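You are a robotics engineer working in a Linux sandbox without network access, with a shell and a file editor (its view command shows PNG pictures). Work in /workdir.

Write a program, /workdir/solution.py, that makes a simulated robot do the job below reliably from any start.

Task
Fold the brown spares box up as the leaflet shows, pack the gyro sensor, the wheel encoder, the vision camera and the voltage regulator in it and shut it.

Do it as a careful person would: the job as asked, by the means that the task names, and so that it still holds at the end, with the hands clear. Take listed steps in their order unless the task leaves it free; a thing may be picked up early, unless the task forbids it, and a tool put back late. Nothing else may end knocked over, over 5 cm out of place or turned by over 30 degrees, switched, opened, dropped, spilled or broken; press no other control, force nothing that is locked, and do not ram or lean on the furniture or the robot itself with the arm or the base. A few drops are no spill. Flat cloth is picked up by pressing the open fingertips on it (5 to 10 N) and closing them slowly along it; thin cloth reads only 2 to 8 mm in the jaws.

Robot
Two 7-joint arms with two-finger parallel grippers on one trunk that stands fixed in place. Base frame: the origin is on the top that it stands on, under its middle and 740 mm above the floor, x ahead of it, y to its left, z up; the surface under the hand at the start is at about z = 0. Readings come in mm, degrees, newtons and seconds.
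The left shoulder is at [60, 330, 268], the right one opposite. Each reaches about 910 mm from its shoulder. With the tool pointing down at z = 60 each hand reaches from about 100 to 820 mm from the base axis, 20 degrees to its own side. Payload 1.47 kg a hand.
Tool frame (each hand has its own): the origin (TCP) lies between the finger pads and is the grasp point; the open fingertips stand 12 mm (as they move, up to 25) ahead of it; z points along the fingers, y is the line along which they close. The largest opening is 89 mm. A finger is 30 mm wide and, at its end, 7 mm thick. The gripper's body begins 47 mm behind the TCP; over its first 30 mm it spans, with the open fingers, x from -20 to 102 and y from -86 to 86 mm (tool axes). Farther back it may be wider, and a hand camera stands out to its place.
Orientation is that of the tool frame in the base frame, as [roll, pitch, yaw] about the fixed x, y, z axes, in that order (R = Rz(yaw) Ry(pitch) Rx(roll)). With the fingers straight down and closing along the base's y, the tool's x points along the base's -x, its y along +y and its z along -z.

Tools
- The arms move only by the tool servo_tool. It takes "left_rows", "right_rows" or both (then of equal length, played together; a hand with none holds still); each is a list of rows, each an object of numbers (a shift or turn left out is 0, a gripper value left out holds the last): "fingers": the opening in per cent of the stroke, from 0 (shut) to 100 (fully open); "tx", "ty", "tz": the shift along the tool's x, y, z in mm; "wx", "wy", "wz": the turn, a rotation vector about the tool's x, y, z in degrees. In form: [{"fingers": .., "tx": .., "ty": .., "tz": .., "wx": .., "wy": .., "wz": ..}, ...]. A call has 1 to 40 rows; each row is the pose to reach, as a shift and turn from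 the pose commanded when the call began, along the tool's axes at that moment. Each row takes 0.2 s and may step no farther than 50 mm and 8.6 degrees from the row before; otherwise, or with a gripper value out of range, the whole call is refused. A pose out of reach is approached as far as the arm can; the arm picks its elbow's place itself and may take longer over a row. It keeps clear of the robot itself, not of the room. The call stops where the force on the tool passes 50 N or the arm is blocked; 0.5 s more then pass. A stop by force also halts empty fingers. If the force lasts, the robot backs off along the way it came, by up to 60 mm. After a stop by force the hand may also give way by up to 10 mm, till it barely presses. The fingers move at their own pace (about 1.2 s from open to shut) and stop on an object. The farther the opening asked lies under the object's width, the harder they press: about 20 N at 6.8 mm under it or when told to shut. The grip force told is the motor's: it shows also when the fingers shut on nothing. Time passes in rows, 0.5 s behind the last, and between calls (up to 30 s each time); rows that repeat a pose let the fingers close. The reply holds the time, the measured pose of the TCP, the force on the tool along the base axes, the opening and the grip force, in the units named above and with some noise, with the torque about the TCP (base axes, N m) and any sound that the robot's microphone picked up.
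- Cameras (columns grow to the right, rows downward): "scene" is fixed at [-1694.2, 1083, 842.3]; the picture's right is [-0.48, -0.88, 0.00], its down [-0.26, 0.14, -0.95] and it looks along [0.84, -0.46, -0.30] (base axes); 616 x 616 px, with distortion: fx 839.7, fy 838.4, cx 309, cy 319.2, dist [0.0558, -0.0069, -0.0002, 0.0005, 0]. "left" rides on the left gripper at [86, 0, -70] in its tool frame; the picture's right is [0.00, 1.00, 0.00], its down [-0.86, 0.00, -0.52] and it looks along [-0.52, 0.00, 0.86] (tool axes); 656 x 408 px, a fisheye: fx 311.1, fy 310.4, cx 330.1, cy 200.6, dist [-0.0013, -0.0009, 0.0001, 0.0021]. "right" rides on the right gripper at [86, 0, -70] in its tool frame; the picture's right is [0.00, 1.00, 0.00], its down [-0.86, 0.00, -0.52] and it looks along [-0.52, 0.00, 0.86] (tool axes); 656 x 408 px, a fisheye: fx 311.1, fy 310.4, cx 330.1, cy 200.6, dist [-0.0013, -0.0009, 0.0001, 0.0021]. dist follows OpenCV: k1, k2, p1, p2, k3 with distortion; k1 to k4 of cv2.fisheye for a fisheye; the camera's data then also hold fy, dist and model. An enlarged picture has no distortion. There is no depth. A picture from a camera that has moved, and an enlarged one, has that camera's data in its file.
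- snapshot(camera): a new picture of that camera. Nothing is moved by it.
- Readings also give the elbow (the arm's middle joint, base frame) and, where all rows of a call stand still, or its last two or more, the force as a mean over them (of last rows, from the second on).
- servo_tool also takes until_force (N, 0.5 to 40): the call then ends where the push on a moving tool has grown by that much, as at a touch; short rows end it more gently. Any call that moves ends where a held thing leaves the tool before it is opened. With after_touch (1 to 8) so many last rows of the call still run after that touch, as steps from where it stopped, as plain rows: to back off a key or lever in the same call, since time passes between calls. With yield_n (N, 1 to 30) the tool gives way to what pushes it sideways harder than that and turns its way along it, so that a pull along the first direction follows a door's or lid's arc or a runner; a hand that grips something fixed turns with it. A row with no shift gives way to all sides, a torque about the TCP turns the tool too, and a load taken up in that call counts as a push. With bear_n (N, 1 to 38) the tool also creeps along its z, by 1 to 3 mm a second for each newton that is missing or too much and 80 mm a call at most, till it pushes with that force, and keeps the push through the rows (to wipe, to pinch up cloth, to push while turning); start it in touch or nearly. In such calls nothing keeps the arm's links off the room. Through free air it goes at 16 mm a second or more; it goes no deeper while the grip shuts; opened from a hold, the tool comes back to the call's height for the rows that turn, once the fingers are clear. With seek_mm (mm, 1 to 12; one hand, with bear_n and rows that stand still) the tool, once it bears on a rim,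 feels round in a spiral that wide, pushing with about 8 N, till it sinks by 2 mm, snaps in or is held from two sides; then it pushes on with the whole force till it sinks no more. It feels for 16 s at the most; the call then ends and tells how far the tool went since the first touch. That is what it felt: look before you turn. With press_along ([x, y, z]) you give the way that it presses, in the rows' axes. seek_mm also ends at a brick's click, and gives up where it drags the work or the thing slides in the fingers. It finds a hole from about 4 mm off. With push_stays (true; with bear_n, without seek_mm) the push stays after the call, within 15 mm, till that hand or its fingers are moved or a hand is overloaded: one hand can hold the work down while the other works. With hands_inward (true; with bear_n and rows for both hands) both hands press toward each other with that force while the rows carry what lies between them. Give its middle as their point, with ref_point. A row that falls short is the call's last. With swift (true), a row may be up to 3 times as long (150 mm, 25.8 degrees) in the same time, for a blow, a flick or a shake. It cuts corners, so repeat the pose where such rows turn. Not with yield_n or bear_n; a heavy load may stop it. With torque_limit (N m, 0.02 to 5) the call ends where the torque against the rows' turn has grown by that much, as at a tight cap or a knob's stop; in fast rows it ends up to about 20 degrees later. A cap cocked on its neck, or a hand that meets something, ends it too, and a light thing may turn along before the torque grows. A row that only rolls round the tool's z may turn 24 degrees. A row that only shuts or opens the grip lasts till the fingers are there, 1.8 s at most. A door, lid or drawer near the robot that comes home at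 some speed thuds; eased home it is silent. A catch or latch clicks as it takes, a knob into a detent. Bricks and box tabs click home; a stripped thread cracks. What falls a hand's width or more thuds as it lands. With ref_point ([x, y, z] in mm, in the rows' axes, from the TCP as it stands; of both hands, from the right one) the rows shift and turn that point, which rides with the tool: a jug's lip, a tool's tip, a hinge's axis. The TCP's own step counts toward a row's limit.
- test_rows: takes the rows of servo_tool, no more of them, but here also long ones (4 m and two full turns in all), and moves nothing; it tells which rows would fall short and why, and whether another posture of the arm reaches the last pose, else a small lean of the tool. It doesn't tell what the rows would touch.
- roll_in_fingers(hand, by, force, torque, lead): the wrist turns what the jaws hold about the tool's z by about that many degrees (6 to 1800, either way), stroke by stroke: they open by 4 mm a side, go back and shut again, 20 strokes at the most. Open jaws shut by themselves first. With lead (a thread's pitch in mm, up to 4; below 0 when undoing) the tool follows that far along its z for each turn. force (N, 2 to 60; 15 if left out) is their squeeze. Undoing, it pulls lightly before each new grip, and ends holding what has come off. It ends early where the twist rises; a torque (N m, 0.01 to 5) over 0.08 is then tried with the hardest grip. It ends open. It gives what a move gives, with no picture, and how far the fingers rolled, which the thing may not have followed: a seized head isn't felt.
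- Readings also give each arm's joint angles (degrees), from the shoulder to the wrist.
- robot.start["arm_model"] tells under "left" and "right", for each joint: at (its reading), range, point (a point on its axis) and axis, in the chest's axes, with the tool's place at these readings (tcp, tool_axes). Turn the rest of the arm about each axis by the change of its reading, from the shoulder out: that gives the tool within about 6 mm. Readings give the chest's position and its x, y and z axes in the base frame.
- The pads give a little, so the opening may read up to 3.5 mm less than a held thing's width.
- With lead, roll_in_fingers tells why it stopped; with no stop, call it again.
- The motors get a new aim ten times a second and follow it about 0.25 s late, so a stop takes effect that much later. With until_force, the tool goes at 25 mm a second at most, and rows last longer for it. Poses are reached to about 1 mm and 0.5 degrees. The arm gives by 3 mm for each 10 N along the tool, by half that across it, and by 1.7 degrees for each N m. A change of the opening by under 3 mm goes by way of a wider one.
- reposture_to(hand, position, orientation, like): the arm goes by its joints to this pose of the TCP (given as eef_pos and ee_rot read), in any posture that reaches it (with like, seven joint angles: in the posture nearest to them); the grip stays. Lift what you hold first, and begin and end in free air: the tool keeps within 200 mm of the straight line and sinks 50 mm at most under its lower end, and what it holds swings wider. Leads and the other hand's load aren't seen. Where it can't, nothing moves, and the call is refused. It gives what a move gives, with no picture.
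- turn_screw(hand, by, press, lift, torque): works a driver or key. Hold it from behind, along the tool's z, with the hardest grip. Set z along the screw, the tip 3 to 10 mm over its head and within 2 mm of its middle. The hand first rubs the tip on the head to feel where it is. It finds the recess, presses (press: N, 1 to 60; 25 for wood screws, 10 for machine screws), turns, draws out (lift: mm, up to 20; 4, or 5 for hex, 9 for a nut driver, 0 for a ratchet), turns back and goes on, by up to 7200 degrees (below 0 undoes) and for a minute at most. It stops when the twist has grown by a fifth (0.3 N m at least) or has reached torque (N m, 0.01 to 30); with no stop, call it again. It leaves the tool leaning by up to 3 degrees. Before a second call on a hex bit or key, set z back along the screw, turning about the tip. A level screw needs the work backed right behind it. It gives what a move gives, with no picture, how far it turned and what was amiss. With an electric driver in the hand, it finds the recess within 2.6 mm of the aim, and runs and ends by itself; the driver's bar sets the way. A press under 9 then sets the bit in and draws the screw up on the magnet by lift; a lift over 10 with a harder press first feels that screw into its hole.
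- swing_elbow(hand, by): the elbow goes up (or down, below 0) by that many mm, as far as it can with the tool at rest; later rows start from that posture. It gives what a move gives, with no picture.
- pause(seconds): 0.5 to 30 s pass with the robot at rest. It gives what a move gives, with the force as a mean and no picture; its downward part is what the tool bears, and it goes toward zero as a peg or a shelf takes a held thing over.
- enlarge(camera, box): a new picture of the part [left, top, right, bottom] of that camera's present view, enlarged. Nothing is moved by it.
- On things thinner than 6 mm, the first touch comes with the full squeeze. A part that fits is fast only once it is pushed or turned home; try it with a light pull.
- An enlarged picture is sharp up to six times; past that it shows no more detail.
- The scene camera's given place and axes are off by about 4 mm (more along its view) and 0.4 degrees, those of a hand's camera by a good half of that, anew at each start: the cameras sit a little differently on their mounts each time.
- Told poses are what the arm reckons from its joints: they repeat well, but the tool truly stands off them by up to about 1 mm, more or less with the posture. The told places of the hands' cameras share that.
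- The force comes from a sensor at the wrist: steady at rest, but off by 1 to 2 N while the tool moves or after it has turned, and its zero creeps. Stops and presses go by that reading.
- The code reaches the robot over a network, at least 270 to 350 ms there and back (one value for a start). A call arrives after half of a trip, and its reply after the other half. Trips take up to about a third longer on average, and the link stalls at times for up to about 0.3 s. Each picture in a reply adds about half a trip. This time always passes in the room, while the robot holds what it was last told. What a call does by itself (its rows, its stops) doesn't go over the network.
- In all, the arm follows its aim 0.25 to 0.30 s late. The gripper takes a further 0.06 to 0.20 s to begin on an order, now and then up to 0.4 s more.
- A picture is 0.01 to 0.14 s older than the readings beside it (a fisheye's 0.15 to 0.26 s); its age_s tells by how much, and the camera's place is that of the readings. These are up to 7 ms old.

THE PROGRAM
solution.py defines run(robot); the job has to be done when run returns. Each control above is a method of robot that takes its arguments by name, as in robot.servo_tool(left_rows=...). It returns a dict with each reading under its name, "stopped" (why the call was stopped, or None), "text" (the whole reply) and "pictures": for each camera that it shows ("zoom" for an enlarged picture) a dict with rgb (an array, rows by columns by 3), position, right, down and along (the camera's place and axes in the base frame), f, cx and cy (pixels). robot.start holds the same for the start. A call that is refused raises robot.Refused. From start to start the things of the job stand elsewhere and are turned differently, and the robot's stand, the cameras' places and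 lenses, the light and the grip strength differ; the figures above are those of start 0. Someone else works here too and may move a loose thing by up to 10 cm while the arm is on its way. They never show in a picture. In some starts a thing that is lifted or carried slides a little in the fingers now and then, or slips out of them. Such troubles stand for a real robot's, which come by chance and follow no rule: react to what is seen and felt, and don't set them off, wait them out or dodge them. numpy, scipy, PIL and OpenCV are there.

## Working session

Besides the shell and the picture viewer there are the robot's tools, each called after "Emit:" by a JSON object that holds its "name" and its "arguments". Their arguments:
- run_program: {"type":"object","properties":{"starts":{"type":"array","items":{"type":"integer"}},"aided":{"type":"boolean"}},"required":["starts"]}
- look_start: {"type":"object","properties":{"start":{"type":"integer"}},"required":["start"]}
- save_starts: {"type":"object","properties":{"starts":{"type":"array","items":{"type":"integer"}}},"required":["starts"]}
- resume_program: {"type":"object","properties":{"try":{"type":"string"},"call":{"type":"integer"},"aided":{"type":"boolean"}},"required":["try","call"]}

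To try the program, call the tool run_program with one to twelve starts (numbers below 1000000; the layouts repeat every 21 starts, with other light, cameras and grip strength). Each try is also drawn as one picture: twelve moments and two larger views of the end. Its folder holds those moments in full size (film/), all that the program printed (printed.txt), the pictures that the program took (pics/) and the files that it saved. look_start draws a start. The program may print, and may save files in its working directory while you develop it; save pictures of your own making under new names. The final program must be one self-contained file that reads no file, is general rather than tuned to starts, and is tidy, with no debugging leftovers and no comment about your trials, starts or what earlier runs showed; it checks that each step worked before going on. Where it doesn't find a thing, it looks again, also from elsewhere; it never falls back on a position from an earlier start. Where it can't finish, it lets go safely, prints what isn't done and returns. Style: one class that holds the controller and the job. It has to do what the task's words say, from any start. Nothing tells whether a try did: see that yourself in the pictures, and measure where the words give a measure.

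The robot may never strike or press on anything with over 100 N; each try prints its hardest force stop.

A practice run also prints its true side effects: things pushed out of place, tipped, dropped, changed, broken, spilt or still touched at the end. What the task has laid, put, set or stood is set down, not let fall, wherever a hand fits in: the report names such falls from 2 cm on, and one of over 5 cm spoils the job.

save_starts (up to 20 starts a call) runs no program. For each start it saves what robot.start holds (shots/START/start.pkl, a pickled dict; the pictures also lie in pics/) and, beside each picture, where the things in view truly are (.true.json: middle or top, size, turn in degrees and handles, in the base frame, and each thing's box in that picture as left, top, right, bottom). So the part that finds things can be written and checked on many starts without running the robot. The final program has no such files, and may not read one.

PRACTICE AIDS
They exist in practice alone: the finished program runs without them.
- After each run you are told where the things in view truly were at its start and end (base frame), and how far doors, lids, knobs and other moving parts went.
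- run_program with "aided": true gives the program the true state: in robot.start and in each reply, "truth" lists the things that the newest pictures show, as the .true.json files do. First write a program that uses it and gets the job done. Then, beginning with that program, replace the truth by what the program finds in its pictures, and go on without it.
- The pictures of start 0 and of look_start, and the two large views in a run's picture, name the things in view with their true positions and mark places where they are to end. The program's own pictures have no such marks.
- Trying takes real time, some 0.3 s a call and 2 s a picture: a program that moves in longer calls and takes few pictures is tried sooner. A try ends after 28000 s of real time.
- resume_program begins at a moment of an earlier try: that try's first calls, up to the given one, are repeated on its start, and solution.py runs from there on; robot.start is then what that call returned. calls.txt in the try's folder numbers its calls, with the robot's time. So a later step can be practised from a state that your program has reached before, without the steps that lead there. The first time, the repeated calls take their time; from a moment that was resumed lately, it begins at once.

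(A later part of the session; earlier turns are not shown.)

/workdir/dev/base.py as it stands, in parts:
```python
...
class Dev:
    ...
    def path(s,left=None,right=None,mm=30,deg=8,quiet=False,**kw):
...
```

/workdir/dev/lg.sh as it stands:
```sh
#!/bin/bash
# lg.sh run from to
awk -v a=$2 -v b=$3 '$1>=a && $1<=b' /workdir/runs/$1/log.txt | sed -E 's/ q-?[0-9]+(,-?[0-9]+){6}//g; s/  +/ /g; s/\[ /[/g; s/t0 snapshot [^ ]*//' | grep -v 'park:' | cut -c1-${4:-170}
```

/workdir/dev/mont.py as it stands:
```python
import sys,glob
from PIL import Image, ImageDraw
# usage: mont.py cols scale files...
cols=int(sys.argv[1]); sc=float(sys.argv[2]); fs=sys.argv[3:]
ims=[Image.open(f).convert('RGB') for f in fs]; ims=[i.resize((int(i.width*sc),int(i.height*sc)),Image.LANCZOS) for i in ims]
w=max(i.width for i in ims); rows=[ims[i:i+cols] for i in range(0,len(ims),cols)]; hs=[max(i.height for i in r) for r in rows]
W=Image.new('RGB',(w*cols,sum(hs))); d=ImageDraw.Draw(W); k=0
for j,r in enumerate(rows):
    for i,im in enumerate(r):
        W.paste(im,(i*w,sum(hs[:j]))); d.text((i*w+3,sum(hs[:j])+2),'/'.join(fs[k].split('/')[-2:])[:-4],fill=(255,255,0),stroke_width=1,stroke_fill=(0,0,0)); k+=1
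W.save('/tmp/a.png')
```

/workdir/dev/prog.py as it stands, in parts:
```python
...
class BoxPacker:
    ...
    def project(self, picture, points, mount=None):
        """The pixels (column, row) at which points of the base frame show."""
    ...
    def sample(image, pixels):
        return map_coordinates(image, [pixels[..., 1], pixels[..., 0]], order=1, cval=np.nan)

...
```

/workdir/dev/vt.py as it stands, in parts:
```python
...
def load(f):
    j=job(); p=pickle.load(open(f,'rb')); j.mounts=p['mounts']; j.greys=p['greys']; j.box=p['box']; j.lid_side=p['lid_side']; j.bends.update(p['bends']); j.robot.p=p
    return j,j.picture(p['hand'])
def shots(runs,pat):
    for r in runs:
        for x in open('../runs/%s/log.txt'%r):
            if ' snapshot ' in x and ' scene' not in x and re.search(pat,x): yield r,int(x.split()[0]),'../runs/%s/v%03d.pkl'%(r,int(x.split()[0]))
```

Emit:
{"name": "run_program", "arguments": {"starts": [143,145,146,148,149,151,153,155,156,158], "aided": true}}

```text
start 143: the program ran to its end; ended at 1070 s after 408 calls; force stops 0; side effects: none; picture: runs/078_start143/film.png
truly, at the start (base frame, mm): brown spares box middle [126.0, -167.0, 2.0], turned 178.0 degrees; gyro sensor middle [-3.0, 162.0, 17.0], turned -100.0 degrees; brown spares box inside top [126.0, -169.0, 3.0], turned 178.0 degrees; wheel encoder middle [69.0, 192.0, 17.0], turned -93.0 degrees; vision camera middle [141.0, 162.0, 18.0], turned -86.0 degrees; voltage regulator middle [213.0, 198.0, 17.0], turned -79.0 degrees; leaflet middle [453.0, -88.0, 133.0], turned -96.0 degrees; brown spares box left front ear middle [245.0, -64.0, 2.0], turned to -0.0 degrees (shut 90.0, open 0.0); brown spares box left side middle [241.0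, -172.0, 2.0], turned to 0.0 degrees (shut 90.0, open 0.0); spares board middle [105.0, 180.0, 5.0], turned -90.0 degrees; brown spares box left back ear middle [236.0, -276.0, 2.0], turned to 0.0 degrees (shut 90.0, open 0.0); brown spares box front wall middle [130.0, -62.0, 2.0], turned to -0.0 degrees (shut 90.0, open 0.0); brown spares box wall top middle [131.0, -35.0, 2.0], turned to -0.0 degrees (shut 90.0, open 0.0); brown spares box inner wall middle [132.0, -9.0, 2.0], turned to 0.0 degrees (shut 90.0, open 0.0)
truly, at the end (base frame, mm): brown spares box middle [198.0, -6.0, 2.0], turned -180.0 degrees; gyro sensor middle [238.0, -38.0, 11.0], turned -89.0 degrees; wheel encoder middle [159.0, -43.0, 11.0], turned -93.0 degrees; vision camera middle [238.0, 22.0, 12.0], turned -90.0 degrees; voltage regulator middle [159.0, 23.0, 11.0], turned 90.0 degrees; leaflet middle [459.0, -86.0, 133.0], turned -94.0 degrees; brown spares box left back ear middle [264.0, -84.0, 25.0], turned to 89.5 degrees (shut 90.0, open 0.0); brown spares box wall top middle [198.0, 73.0, 49.0], turned to 82.8 degrees (shut 90.0, open 0.0); brown spares box left front ear middle [260.0, 73.0, 25.0], turned to 89.6 degrees (shut 90.0, open 0.0); brown spares box back wall middle [199.0, -88.0, 25.0], turned to 87.3 degrees (shut 90.0, open 0.0); spares board middle [105.0, 180.0, 5.0], turned -90.0 degrees; brown spares box front wall middle [198.0, 76.0, 25.0], turned to 89.4 degrees (shut 90.0, open 0.0); brown spares box inner wall middle [198.0, 69.0, 26.0], turned to 96.3 degrees (shut 90.0, open 0.0); brown spares box right back ear middle [133.0, -84.0, 25.0], turned to 89.5 degrees (shut 90.0, open 0.0); brown spares box lid middle [198.0, -13.0, 49.0], turned to 92.4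 degrees (shut 90.0, open 0.0); brown spares box left lid wing middle [286.0, -9.0, 31.0], turned to 89.0 degrees (shut 90.0, open 0.0)
truly, parts that move: brown spares box left front ear turns from 90 (shut) to 0 (open) degrees: -0 at the start, -30.5 to 166.2 on the way, 89.6 at the end; brown spares box left side turns from 90 (shut) to 0 (open) degrees: 0 at the start, 0 to 147.6 on the way, 89.1 at the end; brown spares box left back ear turns from 90 (shut) to 0 (open) degrees: 0 at the start, -30.4 to 166.6 on the way, 89.5 at the end; brown spares box front wall turns from 90 (shut) to 0 (open) degrees: -0 at the start, -0 to 90.7 on the way, 89.4 at the end; brown spares box wall top turns from 90 (shut) to 0 (open) degrees: -0 at the start, -0 to 97.1 on the way, 82.8 at the end; brown spares box inner wall turns from 90 (shut) to 0 (open) degrees: 0 at the start, 0 to 105.9 on the way, 96.3 at the end; brown spares box left lid wing turns from 90 (shut) to 0 (open) degrees: 0 at the start, 0 to 94.9 on the way, 89 at the end; brown spares box back wall turns from 90 (shut) to 0 (open) degrees: -0 at the start, -0.2 to 87.7 on the way, 87.3 at the end
The box is folded, packed and shut.

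start 145: the program ran to its end; ended at 1155 s after 449 calls; force stops 0; side effects: none; picture: runs/078_start145/film.png
truly, at the start (base frame, mm): brown spares box middle [137.0, -151.0, 2.0], turned -171.0 degrees; gyro sensor middle [-3.0, 162.0, 17.0], turned -100.0 degrees; brown spares box inside top [137.0, -153.0, 3.0], turned -171.0 degrees; vision camera middle [141.0, 162.0, 18.0], turned -86.0 degrees; voltage regulator middle [213.0, 198.0, 17.0], turned -79.0 degrees; leaflet middle [471.0, -118.0, 133.0], turned -88.0 degrees; brown spares box left side middle [250.0, -133.0, 2.0], turned to 0.0 degrees (shut 90.0, open 0.0); brown spares box left front ear middle [233.0, -27.0, 2.0], turned to -0.0 degrees (shut 90.0, open 0.0); brown spares box left back ear middle [267.0, -236.0, 2.0], turned to 0.0 degrees (shut 90.0, open 0.0)
truly, at the end (base frame, mm): brown spares box middle [198.0, -5.0, 2.0], turned -179.0 degrees; gyro sensor middle [237.0, -37.0, 11.0], turned -89.0 degrees; wheel encoder middle [159.0, -42.0, 11.0], turned -92.0 degrees; vision camera middle [236.0, 22.0, 12.0], turned -89.0 degrees; voltage regulator middle [158.0, 22.0, 11.0], turned 91.0 degrees; leaflet middle [471.0, -118.0, 133.0], turned -88.0 degrees; brown spares box left back ear middle [265.0, -82.0, 25.0], turned to 89.4 degrees (shut 90.0, open 0.0); brown spares box wall top middle [197.0, 74.0, 49.0], turned to 83.0 degrees (shut 90.0, open 0.0); brown spares box left front ear middle [260.0, 74.0, 25.0], turned to 89.6 degrees (shut 90.0, open 0.0); brown spares box back wall middle [199.0, -88.0, 25.0], turned to 87.3 degrees (shut 90.0, open 0.0); spares board middle [105.0, 180.0, 5.0], turned -90.0 degrees; brown spares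 box front wall middle [197.0, 77.0, 25.0], turned to 89.4 degrees (shut 90.0, open 0.0); brown spares box inner wall middle [197.0, 70.0, 26.0], turned to 96.0 degrees (shut 90.0, open 0.0); brown spares box right back ear middle [134.0, -84.0, 25.0], turned to 89.4 degrees (shut 90.0, open 0.0); brown spares box lid middle [198.0, -12.0, 49.0], turned to 92.4 degrees (shut 90.0, open 0.0); brown spares box left lid wing middle [286.0, -8.0, 31.0], turned to 89.0 degrees (shut 90.0, open 0.0)
truly, parts that move: brown spares box left side turns from 90 (shut) to 0 (open) degrees: 0 at the start, 0 to 147.7 on the way, 89.1 at the end; brown spares box left front ear turns from 90 (shut) to 0 (open) degrees: -0 at the start, -31.5 to 164.9 on the way, 89.6 at the end; brown spares box left back ear turns from 90 (shut) to 0 (open) degrees: 0 at the start, -31.4 to 166.4 on the way, 89.4 at the end; brown spares box left lid wing turns from 90 (shut) to 0 (open) degrees: 0 at the start, 0 to 94.7 on the way, 89 at the end; brown spares box lid turns from 90 (shut) to 0 (open) degrees: 0 at the start, -2.4 to 92.4 on the way, 92.4 at the end; brown spares box lid flap turns from 90 (shut) to 0 (open) degrees: 0 at the start, -28.9 to 118.5 on the way, 87.1 at the end; brown spares box back wall turns from 90 (shut) to 0 (open) degrees: -0 at the start, -0.3 to 89.5 on the way, 87.3 at the end; brown spares box right lid wing turns from 90 (shut) to 0 (open) degrees: 0 at the start, 0 to 95.3 on the way, 88.7 at the end
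  !! call 218 fold and lock the front wall: left hand out of reach, approached as far as the arm can: row 1 (row 1: the arm can't take that pose from this posture; short by 0.0 mm and 4.0 degree [1273, 802, 825, 210, 198, 154]
Could not fold and lock the front wall: left hand out of reach, approached as far as the arm can: row 1 (row 1: the arm can't take that pose from this posture; short by 0.0 mm and 4.0 degrees).
  !! call 367 pack the vision camera: left hand out of reach, approached as far as the arm can: row 1 (row 1: joint 1, 2 at its end (1 is at the shoulder); short by 5.0 mm and 0.0 degrees) [1273, 1144, 1099, 1051, 1064, 210, 198, 154]
Could not pack the vision camera: left hand out of reach, approached as far as the arm can: row 1 (row 1: joint 1, 2 at its end (1 is at the shoulder); short by 5.0 mm and 0.0 degrees).
The box is folded, packed and shut.

start 146: the program ran to its end; ended at 1025 s after 410 calls; force stops 0; side effects: none; picture: runs/078_start146/film.png
truly, at the start (base frame, mm): brown spares box middle [112.0, -167.0, 2.0], turned -178.0 degrees; gyro sensor middle [-3.0, 162.0, 17.0], turned -100.0 degrees; brown spares box inside top [112.0, -169.0, 3.0], turned -178.0 degrees; wheel encoder middle [69.0, 192.0, 17.0], turned -93.0 degrees; vision camera middle [141.0, 162.0, 18.0], turned -86.0 degrees; voltage regulator middle [213.0, 198.0, 17.0], turned -79.0 degrees; leaflet middle [451.0, -182.0, 133.0], turned -95.0 degrees; brown spares box left front ear middle [222.0, -55.0, 2.0], turned to -0.0 degrees (shut 90.0, open 0.0); brown spares box left side middle [227.0, -162.0, 2.0], turned to 0.0 degrees (shut 90.0, open 0.0); brown spares box left back ear middle [231.0, -267.0, 2.0], turned to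 0.0 degrees (shut 90.0, open 0.0)
truly, at the end (base frame, mm): brown spares box middle [199.0, -5.0, 2.0], turned -179.0 degrees; gyro sensor middle [239.0, -38.0, 11.0], turned -89.0 degrees; wheel encoder middle [159.0, -43.0, 11.0], turned -92.0 degrees; vision camera middle [239.0, 22.0, 12.0], turned -89.0 degrees; voltage regulator middle [160.0, 21.0, 11.0], turned 91.0 degrees; leaflet middle [452.0, -183.0, 133.0], turned -94.0 degrees; brown spares box left back ear middle [265.0, -83.0, 25.0], turned to 89.5 degrees (shut 90.0, open 0.0); brown spares box wall top middle [198.0, 73.0, 49.0], turned to 81.2 degrees (shut 90.0, open 0.0); brown spares box left front ear middle [260.0, 74.0, 25.0], turned to 89.6 degrees (shut 90.0, open 0.0); brown spares box back wall middle [200.0, -88.0, 25.0], turned to 87.3 degrees (shut 90.0, open 0.0); spares board middle [105.0, 180.0, 5.0], turned -90.0 degrees; brown spares box front wall middle [197.0, 77.0, 25.0], turned to 89.5 degrees (shut 90.0, open 0.0); brown spares box inner wall middle [198.0, 69.0, 26.0], turned to 97.9 degrees (shut 90.0, open 0.0); brown spares box right back ear middle [134.0, -85.0, 25.0], turned to 89.5 degrees (shut 90.0, open 0.0); brown spares box lid middle [199.0, -12.0, 49.0], turned to 92.5 degrees (shut 90.0, open 0.0); brown spares box left lid wing middle [286.0, -8.0, 31.0], turned to 88.9 degrees (shut 90.0, open 0.0)
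truly, parts that move: brown spares box left front ear turns from 90 (shut) to 0 (open) degrees: -0 at the start, -33 to 165.2 on the way, 89.6 at the end; brown spares box left side turns from 90 (shut) to 0 (open) degrees: 0 at the start, 0 to 148.1 on the way, 89.2 at the end; brown spares box left back ear turns from 90 (shut) to 0 (open) degrees: 0 at the start, -33 to 167.1 on the way, 89.5 at the end; brown spares box left lid wing turns from 90 (shut) to 0 (open) degrees: 0 at the start, 0 to 94.3 on the way, 88.9 at the end; brown spares box lid turns from 90 (shut) to 0 (open) degrees: 0 at the start, -2.3 to 92.5 on the way, 92.5 at the end; brown spares box back wall turns from 90 (shut) to 0 (open) degrees: -0 at the start, -0.1 to 88.8 on the way, 87.3 at the end; brown spares box lid flap turns from 90 (shut) to 0 (open) degrees: 0 at the start, -27.2 to 118 on the way, 87.1 at the end; brown spares box right lid wing turns from 90 (shut) to 0 (open) degrees: 0 at the start, -0.2 to 95.5 on the way, 88 at the end
The box is folded, packed and shut.

start 148: the program ran to its end; ended at 1097 s after 417 calls; force stops 0; side effects: none; picture: runs/078_start148/film.png
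truly, at the start (base frame, mm): brown spares box middle [94.0, -148.0, 2.0], turned -176.0 degrees; gyro sensor middle [-3.0, 162.0, 17.0], turned -100.0 degrees; wheel encoder middle [69.0, 193.0, 17.0], turned -93.0 degrees; vision camera middle [141.0, 162.0, 18.0], turned -86.0 degrees; voltage regulator middle [213.0, 198.0, 17.0], turned -79.0 degrees; leaflet middle [426.0, -144.0, 133.0], turned -88.0 degrees; brown spares box left front ear middle [201.0, -33.0, 2.0], turned to -0.0 degrees (shut 90.0, open 0.0); spares board middle [105.0, 180.0, 5.0], turned -90.0 degrees; brown spares box left side middle [209.0, -140.0, 2.0], turned to 0.0 degrees (shut 90.0, open 0.0)
truly, at the end (base frame, mm): brown spares box middle [198.0, -5.0, 2.0], turned -180.0 degrees; gyro sensor middle [237.0, -37.0, 11.0], turned -89.0 degrees; wheel encoder middle [160.0, -41.0, 11.0], turned -87.0 degrees; vision camera middle [237.0, 22.0, 12.0], turned -90.0 degrees; voltage regulator middle [159.0, 23.0, 11.0], turned 91.0 degrees; leaflet middle [439.0, -142.0, 133.0], turned -86.0 degrees; brown spares box left back ear middle [264.0, -83.0, 25.0], turned to 89.5 degrees (shut 90.0, open 0.0); brown spares box wall top middle [197.0, 74.0, 49.0], turned to 82.2 degrees (shut 90.0, open 0.0); brown spares box left front ear middle [259.0, 74.0, 25.0], turned to 89.6 degrees (shut 90.0, open 0.0); brown spares box back wall middle [198.0, -87.0, 25.0], turned to 87.3 degrees (shut 90.0, open 0.0); spares board middle [105.0, 180.0, 5.0], turned -90.0 degrees; brown spares box front wall middle [197.0, 77.0, 25.0], turned to 89.4 degrees (shut 90.0, open 0.0); brown spares box inner wall middle [197.0, 70.0, 26.0], turned to 96.8 degrees (shut 90.0, open 0.0);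 brown spares box lid flap middle [197.0, 66.0, 29.0], turned to 86.9 degrees (shut 90.0, open 0.0); brown spares box right back ear middle [133.0, -84.0, 25.0], turned to 89.5 degrees (shut 90.0, open 0.0); brown spares box lid middle [198.0, -12.0, 49.0], turned to 92.7 degrees (shut 90.0, open 0.0)
truly, parts that move: brown spares box left front ear turns from 90 (shut) to 0 (open) degrees: -0 at the start, -30.1 to 165.1 on the way, 89.6 at the end; brown spares box left side turns from 90 (shut) to 0 (open) degrees: 0 at the start, 0 to 147.4 on the way, 89.2 at the end; brown spares box left lid wing turns from 90 (shut) to 0 (open) degrees: 0 at the start, 0 to 94.9 on the way, 88.9 at the end; brown spares box left back ear turns from 90 (shut) to 0 (open) degrees: 0 at the start, -30.1 to 167.4 on the way, 89.5 at the end; brown spares box lid turns from 90 (shut) to 0 (open) degrees: 0 at the start, -2 to 92.7 on the way, 92.7 at the end; brown spares box back wall turns from 90 (shut) to 0 (open) degrees: -0 at the start, -0.5 to 90 on the way, 87.3 at the end; brown spares box lid flap turns from 90 (shut) to 0 (open) degrees: 0 at the start, -26.3 to 117.6 on the way, 86.9 at the end; brown spares box right lid wing turns from 90 (shut) to 0 (open) degrees: 0 at the start, -0.3 to 94.8 on the way, 88.6 at the end
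The box is folded, packed and shut.

start 149: the simulator could not run this start; take another

start 151: the program ran to its end; ended at 1047 s after 410 calls; force stops 0; side effects: none; picture: runs/078_start151/film.png
truly, at the start (base frame, mm): brown spares box middle [109.0, -148.0, 2.0], turned 178.0 degrees; gyro sensor middle [47.0, 162.0, 17.0], turned -100.0 degrees; brown spares box inside top [109.0, -149.0, 3.0], turned 178.0 degrees; wheel encoder middle [119.0, 192.0, 17.0], turned -93.0 degrees; vision camera middle [191.0, 162.0, 18.0], turned -86.0 degrees; voltage regulator middle [263.0, 198.0, 17.0], turned -79.0 degrees; leaflet middle [540.0, -98.0, 133.0], turned -94.0 degrees; brown spares box left front ear middle [227.0, -44.0, 2.0], turned to -0.0 degrees (shut 90.0, open 0.0); brown spares box left side middle [224.0, -151.0, 2.0], turned to 0.0 degrees (shut 90.0, open 0.0); spares board middle [155.0, 180.0, 5.0], turned -90.0 degrees; brown spares box inner wall middle [114.0, 11.0, 2.0], turned to 0.0 degrees (shut 90.0, open 0.0); brown spares box wall top middle [113.0, -16.0, 2.0], turned to -0.0 degrees (shut 90.0, open 0.0)
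truly, at the end (base frame, mm): brown spares box middle [200.0, -5.0, 2.0], turned -179.0 degrees; gyro sensor middle [240.0, -37.0, 11.0], turned -89.0 degrees; brown spares box inside top [200.0, -7.0, 3.0], turned -179.0 degrees; wheel encoder middle [160.0, -42.0, 11.0], turned -113.0 degrees; vision camera middle [239.0, 26.0, 12.0], turned 90.0 degrees; voltage regulator middle [161.0, 23.0, 11.0], turned 91.0 degrees; spares board middle [155.0, 180.0, 5.0], turned -90.0 degrees; brown spares box left back ear middle [266.0, -83.0, 25.0], turned to 89.5 degrees (shut 90.0, open 0.0); brown spares box wall top middle [199.0, 74.0, 49.0], turned to 81.0 degrees (shut 90.0, open 0.0); brown spares box left front ear middle [262.0, 74.0, 25.0], turned to 89.6 degrees (shut 90.0, open 0.0); brown spares box back wall middle [201.0, -88.0, 25.0], turned to 87.3 degrees (shut 90.0, open 0.0); brown spares box front wall middle [199.0, 77.0, 25.0], turned to 89.5 degrees (shut 90.0, open 0.0); leaflet middle [540.0, -98.0, 133.0], turned -94.0 degrees; brown spares box inner wall middle [199.0, 70.0, 26.0], turned to 98.0 degrees (shut 90.0, open 0.0); brown spares box lid flap middle [199.0, 65.0, 29.0], turned to 86.9 degrees (shut 90.0, open 0.0); brown spares box right back ear middle [135.0, -84.0, 25.0], turned to 89.5 degrees (shut 90.0, open 0.0)
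truly, parts that move: brown spares box left front ear turns from 90 (shut) to 0 (open) degrees: -0 at the start, -31.2 to 164.3 on the way, 89.6 at the end; brown spares box left side turns from 90 (shut) to 0 (open) degrees: 0 at the start, 0 to 147.6 on the way, 89.2 at the end; brown spares box inner wall turns from 90 (shut) to 0 (open) degrees: 0 at the start, 0 to 106.4 on the way, 98 at the end; brown spares box wall top turns from 90 (shut) to 0 (open) degrees: -0 at the start, -0 to 97.6 on the way, 81 at the end; brown spares box left lid wing turns from 90 (shut) to 0 (open) degrees: 0 at the start, -0.1 to 95 on the way, 88.5 at the end; brown spares box left back ear turns from 90 (shut) to 0 (open) degrees: 0 at the start, -31.2 to 171.6 on the way, 89.5 at the end; brown spares box lid turns from 90 (shut) to 0 (open) degrees: 0 at the start, -2.2 to 92.7 on the way, 92.7 at the end; brown spares box back wall turns from 90 (shut) to 0 (open) degrees: -0 at the start, -0.1 to 89.2 on the way, 87.3 at the end
The box is folded, packed and shut.

start 153: the program ran to its end; ended at 1166 s after 460 calls; force stops 0; side effects: none; picture: runs/078_start153/film.png
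truly, at the start (base frame, mm): brown spares box middle [168.0, -157.0, 2.0], turned -3.0 degrees; gyro sensor middle [203.0, -462.0, 17.0], turned 80.0 degrees; brown spares box inside top [168.0, -156.0, 3.0], turned -3.0 degrees; wheel encoder middle [131.0, -493.0, 17.0], turned 87.0 degrees; vision camera middle [59.0, -462.0, 18.0], turned 94.0 degrees; voltage regulator middle [-13.0, -498.0, 17.0], turned 101.0 degrees; brown spares box right back ear middle [287.0, -58.0, 2.0], turned to 0.0 degrees (shut 90.0, open 0.0); brown spares box right lid wing middle [283.0, 46.0, 2.0], turned to 0.0 degrees (shut 90.0, open 0.0); brown spares box right side middle [283.0, -163.0, 2.0], turned to 0.0 degrees (shut 90.0, open 0.0); spares board middle [95.0, -480.0, 5.0], turned 90.0 degrees; brown spares box back wall middle [173.0, -52.0, 2.0], turned to -0.0 degrees (shut 90.0, open 0.0); brown spares box lid middle [178.0, 48.0, 2.0], turned to 0.0 degrees (shut 90.0, open 0.0); brown spares box right front ear middle [277.0, -270.0, 2.0], turned to -0.0 degrees (shut 90.0, open 0.0); brown spares box lid flap middle [182.0, 143.0, 2.0], turned to 0.0 degrees (shut 90.0, open 0.0)
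truly, at the end (base frame, mm): brown spares box middle [215.0, 85.0, 2.0], turned 0.0 degrees; gyro sensor middle [257.0, 117.0, 11.0], turned 90.0 degrees; brown spares box inside top [215.0, 86.0, 3.0], turned 0.0 degrees; wheel encoder middle [131.0, -493.0, 17.0], turned 87.0 degrees; vision camera middle [59.0, -462.0, 18.0], turned 94.0 degrees; voltage regulator middle [-13.0, -498.0, 17.0], turned 101.0 degrees; brown spares box lid flap middle [215.0, 315.0, 137.0], turned to 67.7 degrees (shut 90.0, open 0.0); brown spares box right lid wing middle [302.0, 256.0, 82.0], turned to 89.7 degrees (shut 90.0, open 0.0); brown spares box lid middle [215.0, 267.0, 66.0], turned to 29.9 degrees (shut 90.0, open 0.0); brown spares box left lid wing middle [128.0, 257.0, 82.0], turned to 88.0 degrees (shut 90.0, open 0.0); brown spares box right back ear middle [281.0, 163.0, 25.0], turned to 89.5 degrees (shut 90.0, open 0.0); brown spares box back wall middle [215.0, 189.0, 7.0], turned to 14.2 degrees (shut 90.0, open 0.0); brown spares box left back ear middle [150.0, 162.0, 25.0], turned to 91.0 degrees (shut 90.0, open 0.0); brown spares box right side middle [307.0, 85.0, 25.0], turned to 88.9 degrees (shut 90.0, open 0.0); spares board middle [95.0, -480.0, 5.0], turned 90.0 degrees; brown spares box left side middle [123.0, 85.0, 25.0], turned to 88.9 degrees (shut 90.0, open 0.0)
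truly, parts that move: brown spares box right back ear turns from 90 (shut) to 0 (open) degrees: 0 at the start, -33.3 to 168.2 on the way, 89.5 at the end; brown spares box right lid wing turns from 90 (shut) to 0 (open) degrees: 0 at the start, 0 to 94.7 on the way, 89.7 at the end; brown spares box right side turns from 90 (shut) to 0 (open) degrees: 0 at the start, 0 to 148.1 on the way, 88.9 at the end; brown spares box back wall turns from 90 (shut) to 0 (open) degrees: -0 at the start, -0.3 to 88.5 on the way, 14.2 at the end; brown spares box lid turns from 90 (shut) to 0 (open) degrees: 0 at the start, -2.5 to 89.1 on the way, 29.9 at the end; brown spares box right front ear turns from 90 (shut) to 0 (open) degrees: -0 at the start, -33.4 to 169.5 on the way, 89.6 at the end; brown spares box lid flap turns from 90 (shut) to 0 (open) degrees: 0 at the start, -28.7 to 118.1 on the way, 67.7 at the end; brown spares box inner wall turns from 90 (shut) to 0 (open) degrees: 0 at the start, 0 to 108.6 on the way, 96.2 at the end
  !! call 346 pack the wheel encoder: the wheel encoder is nowhere to be seen [1273, 1144, 1093, 1119, 154]
Could not pack the wheel encoder: the wheel encoder is nowhere to be seen.
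  !! call 382 pack the wheel encoder: the wheel encoder is nowhere to be seen [1273, 1144, 1093, 1119, 154]
Could not pack the wheel encoder: the wheel encoder is nowhere to be seen.
  !! call 418 pack the wheel encoder: the wheel encoder is nowhere to be seen [1273, 1144, 1093, 1119, 154]
Could not pack the wheel encoder: the wheel encoder is nowhere to be seen.
  !! call 454 pack the wheel encoder: the wheel encoder is nowhere to be seen [1273, 1144, 1093, 1119, 154]
Could not pack the wheel encoder: the wheel encoder is nowhere to be seen.
Not done: pack the wheel encoder; pack the vision camera; pack the voltage regulator; shut the lid; press the lid home.

start 155: the program ran to its end; ended at 1173 s after 469 calls; force stops 1, the hardest at 50 N; side effects: none; picture: runs/078_start155/film.png
truly, at the start (base frame, mm): brown spares box middle [173.0, -165.0, 2.0], turned 2.0 degrees; gyro sensor middle [203.0, -462.0, 17.0], turned 80.0 degrees; brown spares box inside top [173.0, -163.0, 3.0], turned 2.0 degrees; wheel encoder middle [131.0, -493.0, 17.0], turned 87.0 degrees; vision camera middle [59.0, -462.0, 18.0], turned 94.0 degrees; voltage regulator middle [-13.0, -498.0, 17.0], turned 101.0 degrees; brown spares box right back ear middle [284.0, -56.0, 2.0], turned to 0.0 degrees (shut 90.0, open 0.0); brown spares box right side middle [288.0, -160.0, 2.0], turned to 0.0 degrees (shut 90.0, open 0.0); brown spares box right lid wing middle [270.0, 47.0, 2.0], turned to 0.0 degrees (shut 90.0, open 0.0); brown spares box back wall middle [169.0, -60.0, 2.0], turned to -0.0 degrees (shut 90.0, open 0.0); brown spares box right front ear middle [292.0, -268.0, 2.0], turned to -0.0 degrees (shut 90.0, open 0.0); brown spares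 box lid middle [166.0, 40.0, 2.0], turned to 0.0 degrees (shut 90.0, open 0.0); brown spares box front wall middle [177.0, -270.0, 2.0], turned to -0.0 degrees (shut 90.0, open 0.0); brown spares box lid flap middle [162.0, 136.0, 2.0], turned to 0.0 degrees (shut 90.0, open 0.0); spares board middle [95.0, -480.0, 5.0], turned 90.0 degrees; brown spares box wall top middle [178.0, -297.0, 2.0], turned to -0.0 degrees (shut 90.0, open 0.0)
truly, at the end (base frame, mm): brown spares box middle [197.0, 4.0, 2.0], turned 0.0 degrees; brown spares box right back ear middle [263.0, 82.0, 25.0], turned to 89.5 degrees (shut 90.0, open 0.0); brown spares box wall top middle [197.0, -74.0, 49.0], turned to 82.1 degrees (shut 90.0, open 0.0); brown spares box back wall middle [197.0, 87.0, 25.0], turned to 87.3 degrees (shut 90.0, open 0.0); brown spares box front wall middle [197.0, -78.0, 25.0], turned to 89.4 degrees (shut 90.0, open 0.0); brown spares box inner wall middle [197.0, -71.0, 26.0], turned to 96.9 degrees (shut 90.0, open 0.0); brown spares box lid flap middle [197.0, -66.0, 30.0], turned to 87.1 degrees (shut 90.0, open 0.0); spares board middle [95.0, -480.0, 5.0], turned 90.0 degrees; brown spares box lid middle [197.0, 11.0, 49.0], turned to 92.5 degrees (shut 90.0, open 0.0); brown spares box right lid wing middle [284.0, 8.0, 31.0], turned to 88.8 degrees (shut 90.0, open 0.0); brown spares box right side middle [289.0, 4.0, 25.0], turned to 89.1 degrees (shut 90.0, open 0.0)
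truly, parts that move: brown spares box right back ear turns from 90 (shut) to 0 (open) degrees: 0 at the start, -30.1 to 168.2 on the way, 89.5 at the end; brown spares box right side turns from 90 (shut) to 0 (open) degrees: 0 at the start, 0 to 147.5 on the way, 89.1 at the end; brown spares box right lid wing turns from 90 (shut) to 0 (open) degrees: 0 at the start, -0.2 to 94.6 on the way, 88.8 at the end; brown spares box back wall turns from 90 (shut) to 0 (open) degrees: -0 at the start, -0.2 to 90.2 on the way, 87.3 at the end; brown spares box right front ear turns from 90 (shut) to 0 (open) degrees: -0 at the start, -30.2 to 164.4 on the way, 89.6 at the end; brown spares box lid turns from 90 (shut) to 0 (open) degrees: 0 at the start, -2.3 to 92.5 on the way, 92.5 at the end; brown spares box front wall turns from 90 (shut) to 0 (open) degrees: -0 at the start, -0.6 to 90.7 on the way, 89.4 at the end; brown spares box lid flap turns from 90 (shut) to 0 (open) degrees: 0 at the start, -28.7 to 118 on the way, 87.1 at the end
  !! call 136 fold the near front ear in: stopped in row 19 (left hand): the force on the tool passed its limit at 50 N (the readings are from after the stop); the commanded pose is now the me [1273, 1134, 739, 210, 203, 154]
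Could not fold the near front ear in: stopped in row 19 (left hand): the force on the tool passed its limit at 50 N (the readings are from after the stop); the commanded pose is now the measured one.
  !! call 405 pack the voltage regulator: the voltage regulator is out of reach [1273, 1144, 1099, 1042, 1025]
Could not pack the voltage regulator: the voltage regulator is out of reach.
The box is folded, packed and shut.

start 156: the program ran to its end; ended at 1047 s after 417 calls; force stops 0; side effects: none; picture: runs/078_start156/film.png
truly, at the start (base frame, mm): brown spares box middle [41.0, -158.0, 2.0], turned 177.0 degrees; gyro sensor middle [-3.0, 162.0, 17.0], turned -100.0 degrees; brown spares box inside top [41.0, -160.0, 3.0], turned 177.0 degrees; wheel encoder middle [69.0, 192.0, 17.0], turned -93.0 degrees; vision camera middle [141.0, 162.0, 18.0], turned -86.0 degrees; voltage regulator middle [213.0, 198.0, 17.0], turned -79.0 degrees; leaflet middle [438.0, -204.0, 133.0], turned -86.0 degrees; brown spares box left front ear middle [162.0, -57.0, 2.0], turned to -0.0 degrees (shut 90.0, open 0.0); brown spares box left side middle [156.0, -164.0, 2.0], turned to 0.0 degrees (shut 90.0, open 0.0); spares board middle [105.0, 180.0, 5.0], turned -90.0 degrees; brown spares box inner wall middle [49.0, 0.0, 2.0], turned to 0.0 degrees (shut 90.0, open 0.0); brown spares box wall top middle [48.0, -26.0, 2.0], turned to -0.0 degrees (shut 90.0, open 0.0); brown spares box front wall middle [47.0, -53.0, 2.0], turned to -0.0 degrees (shut 90.0, open 0.0)
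truly, at the end (base frame, mm): brown spares box middle [199.0, -5.0, 2.0], turned -179.0 degrees; gyro sensor middle [239.0, -38.0, 11.0], turned -89.0 degrees; wheel encoder middle [159.0, -42.0, 11.0], turned -92.0 degrees; vision camera middle [239.0, 21.0, 12.0], turned -89.0 degrees; voltage regulator middle [160.0, 22.0, 11.0], turned 90.0 degrees; leaflet middle [443.0, -204.0, 133.0], turned -86.0 degrees; brown spares box left back ear middle [265.0, -83.0, 25.0], turned to 89.5 degrees (shut 90.0, open 0.0); brown spares box wall top middle [198.0, 74.0, 49.0], turned to 81.7 degrees (shut 90.0, open 0.0); brown spares box left front ear middle [261.0, 74.0, 25.0], turned to 89.6 degrees (shut 90.0, open 0.0); brown spares box back wall middle [200.0, -88.0, 25.0], turned to 87.3 degrees (shut 90.0, open 0.0); spares board middle [105.0, 180.0, 5.0], turned -90.0 degrees; brown spares box front wall middle [198.0, 77.0, 25.0], turned to 89.4 degrees (shut 90.0, open 0.0); brown spares box inner wall middle [198.0, 70.0, 26.0], turned to 97.3 degrees (shut 90.0, open 0.0); brown spares box lid flap middle [198.0, 65.0, 30.0], turned to 87.1 degrees (shut 90.0, open 0.0); brown spares box right back ear middle [134.0, -84.0, 25.0], turned to 89.5 degrees (shut 90.0, open 0.0); brown spares box lid middle [199.0, -12.0, 49.0], turned to 92.5 degrees (shut 90.0, open 0.0)
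truly, parts that move: brown spares box left front ear turns from 90 (shut) to 0 (open) degrees: -0 at the start, -35.5 to 164.7 on the way, 89.6 at the end; brown spares box left side turns from 90 (shut) to 0 (open) degrees: 0 at the start, 0 to 148.6 on the way, 89.1 at the end; brown spares box inner wall turns from 90 (shut) to 0 (open) degrees: 0 at the start, 0 to 106.3 on the way, 97.3 at the end; brown spares box wall top turns from 90 (shut) to 0 (open) degrees: -0 at the start, -0 to 97.9 on the way, 81.7 at the end; brown spares box front wall turns from 90 (shut) to 0 (open) degrees: -0 at the start, -0 to 90.6 on the way, 89.4 at the end; brown spares box left back ear turns from 90 (shut) to 0 (open) degrees: 0 at the start, -35.4 to 161.9 on the way, 89.5 at the end; brown spares box left lid wing turns from 90 (shut) to 0 (open) degrees: 0 at the start, 0 to 94.5 on the way, 88.8 at the end; brown spares box lid turns from 90 (shut) to 0 (open) degrees: 0 at the start, -2 to 92.5 on the way, 92.5 at the end
The box is folded, packed and shut.

start 158: the program ran to its end; ended at 1109 s after 428 calls; force stops 0; side effects: none; picture: runs/078_start158/film.png
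truly, at the start (base frame, mm): brown spares box middle [114.0, -157.0, 2.0], turned 6.0 degrees; gyro sensor middle [203.0, -462.0, 17.0], turned 80.0 degrees; brown spares box inside top [113.0, -155.0, 3.0], turned 6.0 degrees; wheel encoder middle [131.0, -493.0, 17.0], turned 87.0 degrees; vision camera middle [59.0, -462.0, 18.0], turned 94.0 degrees; voltage regulator middle [-13.0, -498.0, 17.0], turned 101.0 degrees; brown spares box right back ear middle [218.0, -41.0, 2.0], turned to 0.0 degrees (shut 90.0, open 0.0); brown spares box right side middle [228.0, -146.0, 2.0], turned to 0.0 degrees (shut 90.0, open 0.0); brown spares box right front ear middle [238.0, -252.0, 2.0], turned to -0.0 degrees (shut 90.0, open 0.0); brown spares box right lid wing middle [198.0, 61.0, 2.0], turned to 0.0 degrees (shut 90.0, open 0.0); spares board middle [95.0, -480.0, 5.0], turned 90.0 degrees; brown spares box back wall middle [103.0, -52.0, 2.0], turned to -0.0 degrees (shut 90.0, open 0.0)
truly, at the end (base frame, mm): brown spares box middle [199.0, 6.0, 2.0], turned -1.0 degrees; brown spares box right back ear middle [265.0, 84.0, 25.0], turned to 89.5 degrees (shut 90.0, open 0.0); brown spares box wall top middle [198.0, -72.0, 49.0], turned to 82.0 degrees (shut 90.0, open 0.0); brown spares box back wall middle [200.0, 89.0, 25.0], turned to 87.3 degrees (shut 90.0, open 0.0); brown spares box front wall middle [198.0, -76.0, 25.0], turned to 89.4 degrees (shut 90.0, open 0.0); spares board middle [95.0, -480.0, 5.0], turned 90.0 degrees; brown spares box inner wall middle [198.0, -69.0, 26.0], turned to 97.0 degrees (shut 90.0, open 0.0); brown spares box lid flap middle [198.0, -64.0, 31.0], turned to 87.3 degrees (shut 90.0, open 0.0); brown spares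 box lid middle [199.0, 13.0, 49.0], turned to 92.3 degrees (shut 90.0, open 0.0); brown spares box right lid wing middle [286.0, 9.0, 31.0], turned to 88.5 degrees (shut 90.0, open 0.0); brown spares box right side middle [291.0, 5.0, 25.0], turned to 89.1 degrees (shut 90.0, open 0.0)
truly, parts that move: brown spares box right back ear turns from 90 (shut) to 0 (open) degrees: 0 at the start, -30.2 to 167.9 on the way, 89.5 at the end; brown spares box right side turns from 90 (shut) to 0 (open) degrees: 0 at the start, 0 to 147.3 on the way, 89.1 at the end; brown spares box right front ear turns from 90 (shut) to 0 (open) degrees: -0 at the start, -30.2 to 167 on the way, 89.6 at the end; brown spares box right lid wing turns from 90 (shut) to 0 (open) degrees: 0 at the start, 0 to 94.5 on the way, 88.5 at the end; brown spares box back wall turns from 90 (shut) to 0 (open) degrees: -0 at the start, -0.2 to 87.4 on the way, 87.3 at the end; brown spares box inner wall turns from 90 (shut) to 0 (open) degrees: 0 at the start, 0 to 108.9 on the way, 97 at the end; brown spares box wall top turns from 90 (shut) to 0 (open) degrees: -0 at the start, -0 to 98 on the way, 82 at the end; brown spares box front wall turns from 90 (shut) to 0 (open) degrees: -0 at the start, -0 to 90.6 on the way, 89.4 at the end
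The box is folded, packed and shut.
```

```bash
cd /workdir/dev; cat > /tmp/t.py <<'EOF'
from vt import *
for r in ('078_start143','078_start146','078_start148','078_start156'):
    last=None
    for f in sorted(glob.glob('../runs/%s/v*.pkl'%r)):
        p=pickle.load(open(f,'rb'))
        for t in p['truth'] or []:
            if t['name']=='leaflet':
                c=(t['centre'][:2],t['yaw'])
                if last and c!=last[0]: print(r,last,c,f[-7:-4],p['step'])
                last=(c,f[-7:-4])
EOF
python3 - < /tmp/t.py; grep -E 'PART whee' ../runs/078_start153/log.txt | head -3;  grep -E 'see_parts' ../runs/078_start153/log.txt | cut -d' ' -f1 | head -12 | tr '\n' ' '
```

```text
078_start143 (([453.0, -88.0], -96.0), '165') ([454.0, -87.0], -96.0) 180 fold the far back ear in
078_start143 (([454.0, -87.0], -96.0), '181') ([459.0, -86.0], -94.0) 198 fold the near back ear in
078_start146 (([451.0, -182.0], -95.0), '126') ([452.0, -183.0], -94.0) 141 fold the near front ear in
078_start148 (([426.0, -144.0], -88.0), '134') ([431.0, -144.0], -87.0) 149 fold the near front ear in
078_start148 (([431.0, -144.0], -87.0), '190') ([439.0, -142.0], -86.0) 207 fold the near back ear in
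078_start156 (([438.0, -204.0], -86.0), '173') ([443.0, -204.0], -86.0) 217 fold and lock the front wall
298 300 303 321 324 326 329 332 337 340 343 360 
```

```bash
cd /workdir/runs/078_start148; ../../dev/lg.sh 078_start148 134 149 120; ../../dev/lg.sh 078_start148 190 207 120; python3 ../../dev/mont.py 2 1 v149.png v207.png ../078_start153/v326.png ../078_start153/v329.png
```

```text
134  box [202. -127. 2.] y-180 t0
135 t358 pinch:589/pinch_side:596/fold_ear:735 l [-90. -44.9 85.6] F[-0.3 -0.1 1.5] w31.8 g0
136  left box [202. -127. 2.] y-180 t0
136 FIT met 0.88 err [0.1 -0.8 0.3] 
137 t363 pinch:592/pinch_side:596/fold_ear:735 l [-89.4 -45.5 26.6] F[0.1 -0.1 1.5] w3.0 g24
138 t365 slide_box:607/fold_ear:736 l [-89.1 -45.6 26.5] F[-0.7 0.1 1.2] w3.3 g25
139 t368 fold_ear:737 r [74.9 164.2 85.3] F[-0.3 -0.3 0.7] w0.0 g19
140 t370 press:576/fold_ear:738 r [74.7 164.7 5.9] F[-0.5 -0.3 0.6] w0.0 g19
141 t372 press:579/fold_ear:738 r [75.4 165.4 2.2] F[-1.7 -0.9 9.3] w0.0 g21
142 t374 press:581/fold_ear:738 r [75.4 165.4 1.9] F[-0.4 -0.8 18.9] w0.0 g22
143 t380 fold_ear:739 l [-54.8 -45. 7.9] F[-0.1 -0.7 1.4] w21.1 g0
144 t382 fold_ear:741 l [-34.7 -110.7 8.5] F[-0.6 -0.4 1.2] w28.5 g0
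145 t384 rise:220/fold_ear:742 l [-35.1 -110.3 75.2] F[-0.7 -0.3 1.6] w28.5 g0
148 t394 inspect:458/fold_ear:749 l [35.8 29.4 174.6] F[-0.9 -0.3 2.1] w88.8 g0
149  left box [224. -135. 2.] y178 t0 RS=81 RFE=92
149 FIT met 0.95 err [0.9 -0.5 -0. ] 
149 GAUGE near front ear 93
190  box [204. -9. 2.] y179 t0
191 t503 pinch:589/pinch_side:596/fold_ear:735 r [-89.4 46.1 85.6] F[-0.1 -0.1 1.1] w31.8 g0
192  right box [204. -9. 2.] y179 t0
192 FIT met 0.83 err [-0.8 -0.3 0.3] 
193 t509 pinch:592/pinch_side:596/fold_ear:735 r [-90. 44.9 27.6] F[-0.7 -0.3 3.1] w3.7 g24
194 t510 slide_box:607/fold_ear:736 r [-89.9 44.8 27.1] F[-1.8 0. 3.3] w3.7 g24
195 t514 fold_ear:737 l [40.9 -51.7 85.4] F[-0.9 -0.2 1.7] w0.0 g22
196 t515 press:576/fold_ear:738 l [43. -52.5 6.1] F[-0.4 -0.5 1.8] w0.0 g21
197 t517 press:579/fold_ear:738 l [42.9 -52.6 2.9] F[-3.1 -3. 10. ] w0.0 g21
198 t519 press:581/fold_ear:738 l [43. -52.6 2.9] F[-0.8 -1.1 17.1] w0.0 g21
199 t526 fold_ear:739 r [-57. 50.2 7.8] F[0.2 0.1 1. ] w21.5 g0
200 t528 fold_ear:741 r [-40.6 107.8 7.5] F[-0.1 -0.1 1. ] w27.8 g0
201 t529 rise:220/fold_ear:742 r [-40.3 107.7 74.6] F[-0.5 0. 0.6] w27.8 g0
202 t533 fold_ear:745 r [-85.7 55.2 35.8] F[-0.4 0.2 1. ] w35.5 g0
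203 t535 rise:220/fold_ear:746 r [-85.6 54.9 75.4] F[0. 0.2 0.8] w35.5 g0
206 t544 inspect:458/fold_ear:749 r [35.3 30.3 174.5] F[-0.5 0. 1.1] w88.8 g0
207  right box [222. -6. 2.] y180 t0 RBE=89 RS=87
207 FIT met 0.79 err [-0.4 0.3 0. ] 
207 GAUGE near back ear 92
```

View /tmp/a.png

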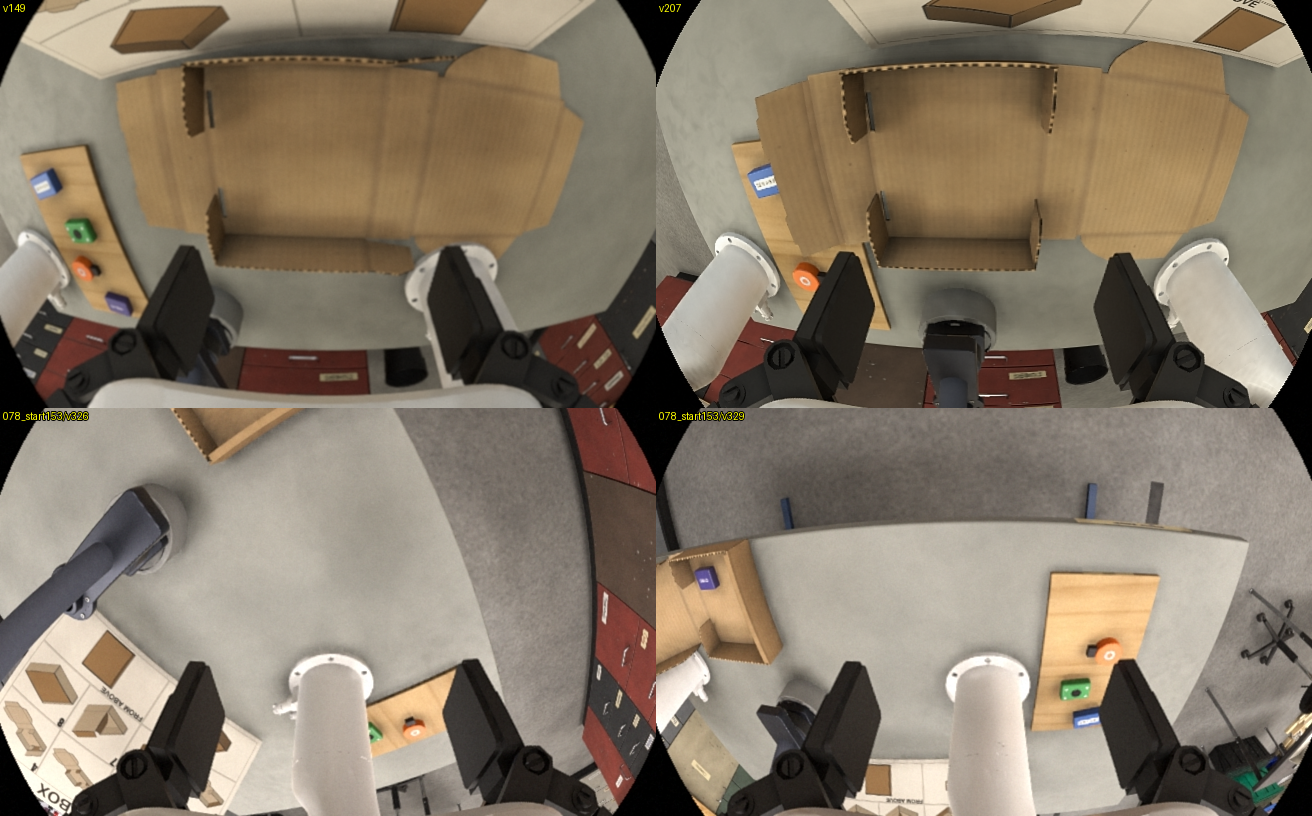

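```bash
cd /workdir/dev; cat > /tmp/t.py <<'EOF'
from vt import *
import os
runs=[os.path.basename(r) for r in sorted(glob.glob('../runs/07[2378]_*'))]
for r in runs:
    for _,n,f in shots([r],'carry_part:\d+/pack'):
        j,p=load(f)
        if 'locate' in p['where']: continue
        T=[t for t in p['truth'] if t['name']=='wheel encoder']
        if not T: continue
        c=np.array(T[0]['centre']); a=np.arange(0,360,10)
        hsv=cv2.cvtColor(cv2.GaussianBlur(np.float32(p['rgb']),(3,3),0),cv2.COLOR_RGB2HSV)
        o=[]
        for rad,z in((12,25),(40,9)):
            px=j.project(p,np.c_[c[:2]+rad*np.c_[prog.cos(a),prog.sin(a)],np.full(36,z)])
            o.append([np.nanmedian(j.sample(hsv[...,k],px))*s for k,s in enumerate((1,100,1))])
        print(r[4:],n,np.round(o[0]),np.round(o[1]),np.round(j.greys[p['hand']]*100)); break
j,p=load('../runs/078_start153/v329.pkl'); hsv=cv2.cvtColor(cv2.GaussianBlur(np.float32(p['rgb']),(3,3),0),cv2.COLOR_RGB2HSV)
print(hsv[225:262:2,450].T*[[1],[100],[1]])
EOF
python3 - < /tmp/t.py
```

```text
start101 301 [ 21.  66. 232.] [ 35.  39. 180.] [103. 100.  96.]
start107 303 [ 18.  57. 210.] [ 33.  38. 159.] [102. 100.  93.]
start110 307 [ 19.  62. 216.] [ 34.  39. 172.] [103. 100.  92.]
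start113 300 [ 25.  26. 200.] [ 35.  36. 182.] [105. 100.  92.]
start126 304 [ 21.  68. 230.] [ 35.  39. 179.] [108. 100.  89.]
start129 318 [ 19.  14. 183.] [ 34.  36. 154.] [100. 100.  99.]
start131 306 [ 19.  65. 208.] [ 35.  38. 156.] [106. 100.  90.]
start133 301 [ 20.  64. 223.] [ 35.  37. 166.] [107. 100.  87.]
start136 305 [ 20.  66. 212.] [ 35.  39. 171.] [106. 100.  90.]
start137 311 [ 21.  35. 167.] [ 35.  37. 162.] [102. 100.  93.]
start138 308 [ 19.  63. 191.] [ 33.  40. 161.] [101. 100.  92.]
start139 315 [ 20.  71. 181.] [ 33.  41. 138.] [103. 100.  92.]
start140 334 [ 20.  69. 197.] [ 34.  38. 160.] [103. 100.  91.]
start141 308 [ 19.  60. 240.] [ 33.  39. 187.] [106. 100.  91.]
start142 303 [ 20.  62. 220.] [ 34.  39. 164.] [102. 100.  94.]
start144 317 [ 20.  63. 198.] [ 34.  40. 147.] [102. 100.  95.]
start143 307 [ 19.  63. 201.] [ 34.  39. 156.] [103. 100.  94.]
start145 329 [ 18.  58. 183.] [ 33.  37. 139.] [107. 100.  91.]
start146 309 [ 20.  70. 217.] [ 34.  40. 168.] [114. 100.  86.]
start148 316 [ 19.  61. 233.] [ 35.  38. 179.] [104. 100.  89.]
start151 304 [ 18.  59. 201.] [ 33.  38. 152.] [108. 100.  90.]
start153 308 [ 28.  21. 170.] [ 35.  34. 229.] [106. 100.  93.]
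start155 333 [ 23.  34. 193.] [ 36.  36. 174.] [112. 100.  88.]
start156 315 [ 23.  58. 223.] [ 36.  38. 190.] [114. 100.  86.]
start158 312 [ 21.  35. 132.] [ 35.  37. 143.] [104. 100.  94.]
[[ 35.4  34.6  27.5  22.3  20.9  20.7  23.4  29.1  29.7  29.5  32.6  26.2  47.3  29.2  29.6  30.6  31.3  34.8  35.3]
 [ 36.8  36.8  49.   78.5  86.7  78.4  56.1  46.   44.1  31.2  11.2   5.3   2.3  17.7  39.4  43.2  38.8  33.7  32.6]
 [218.2 211.2 184.  148.6 148.5 170.9 228.3 241.8 239.2 237.8 241.1 240.9 241.5 240.1 237.6 239.8 239.2 237.6 234.7]]<stdin>:5: SyntaxWarning: invalid escape sequence '\d'
```

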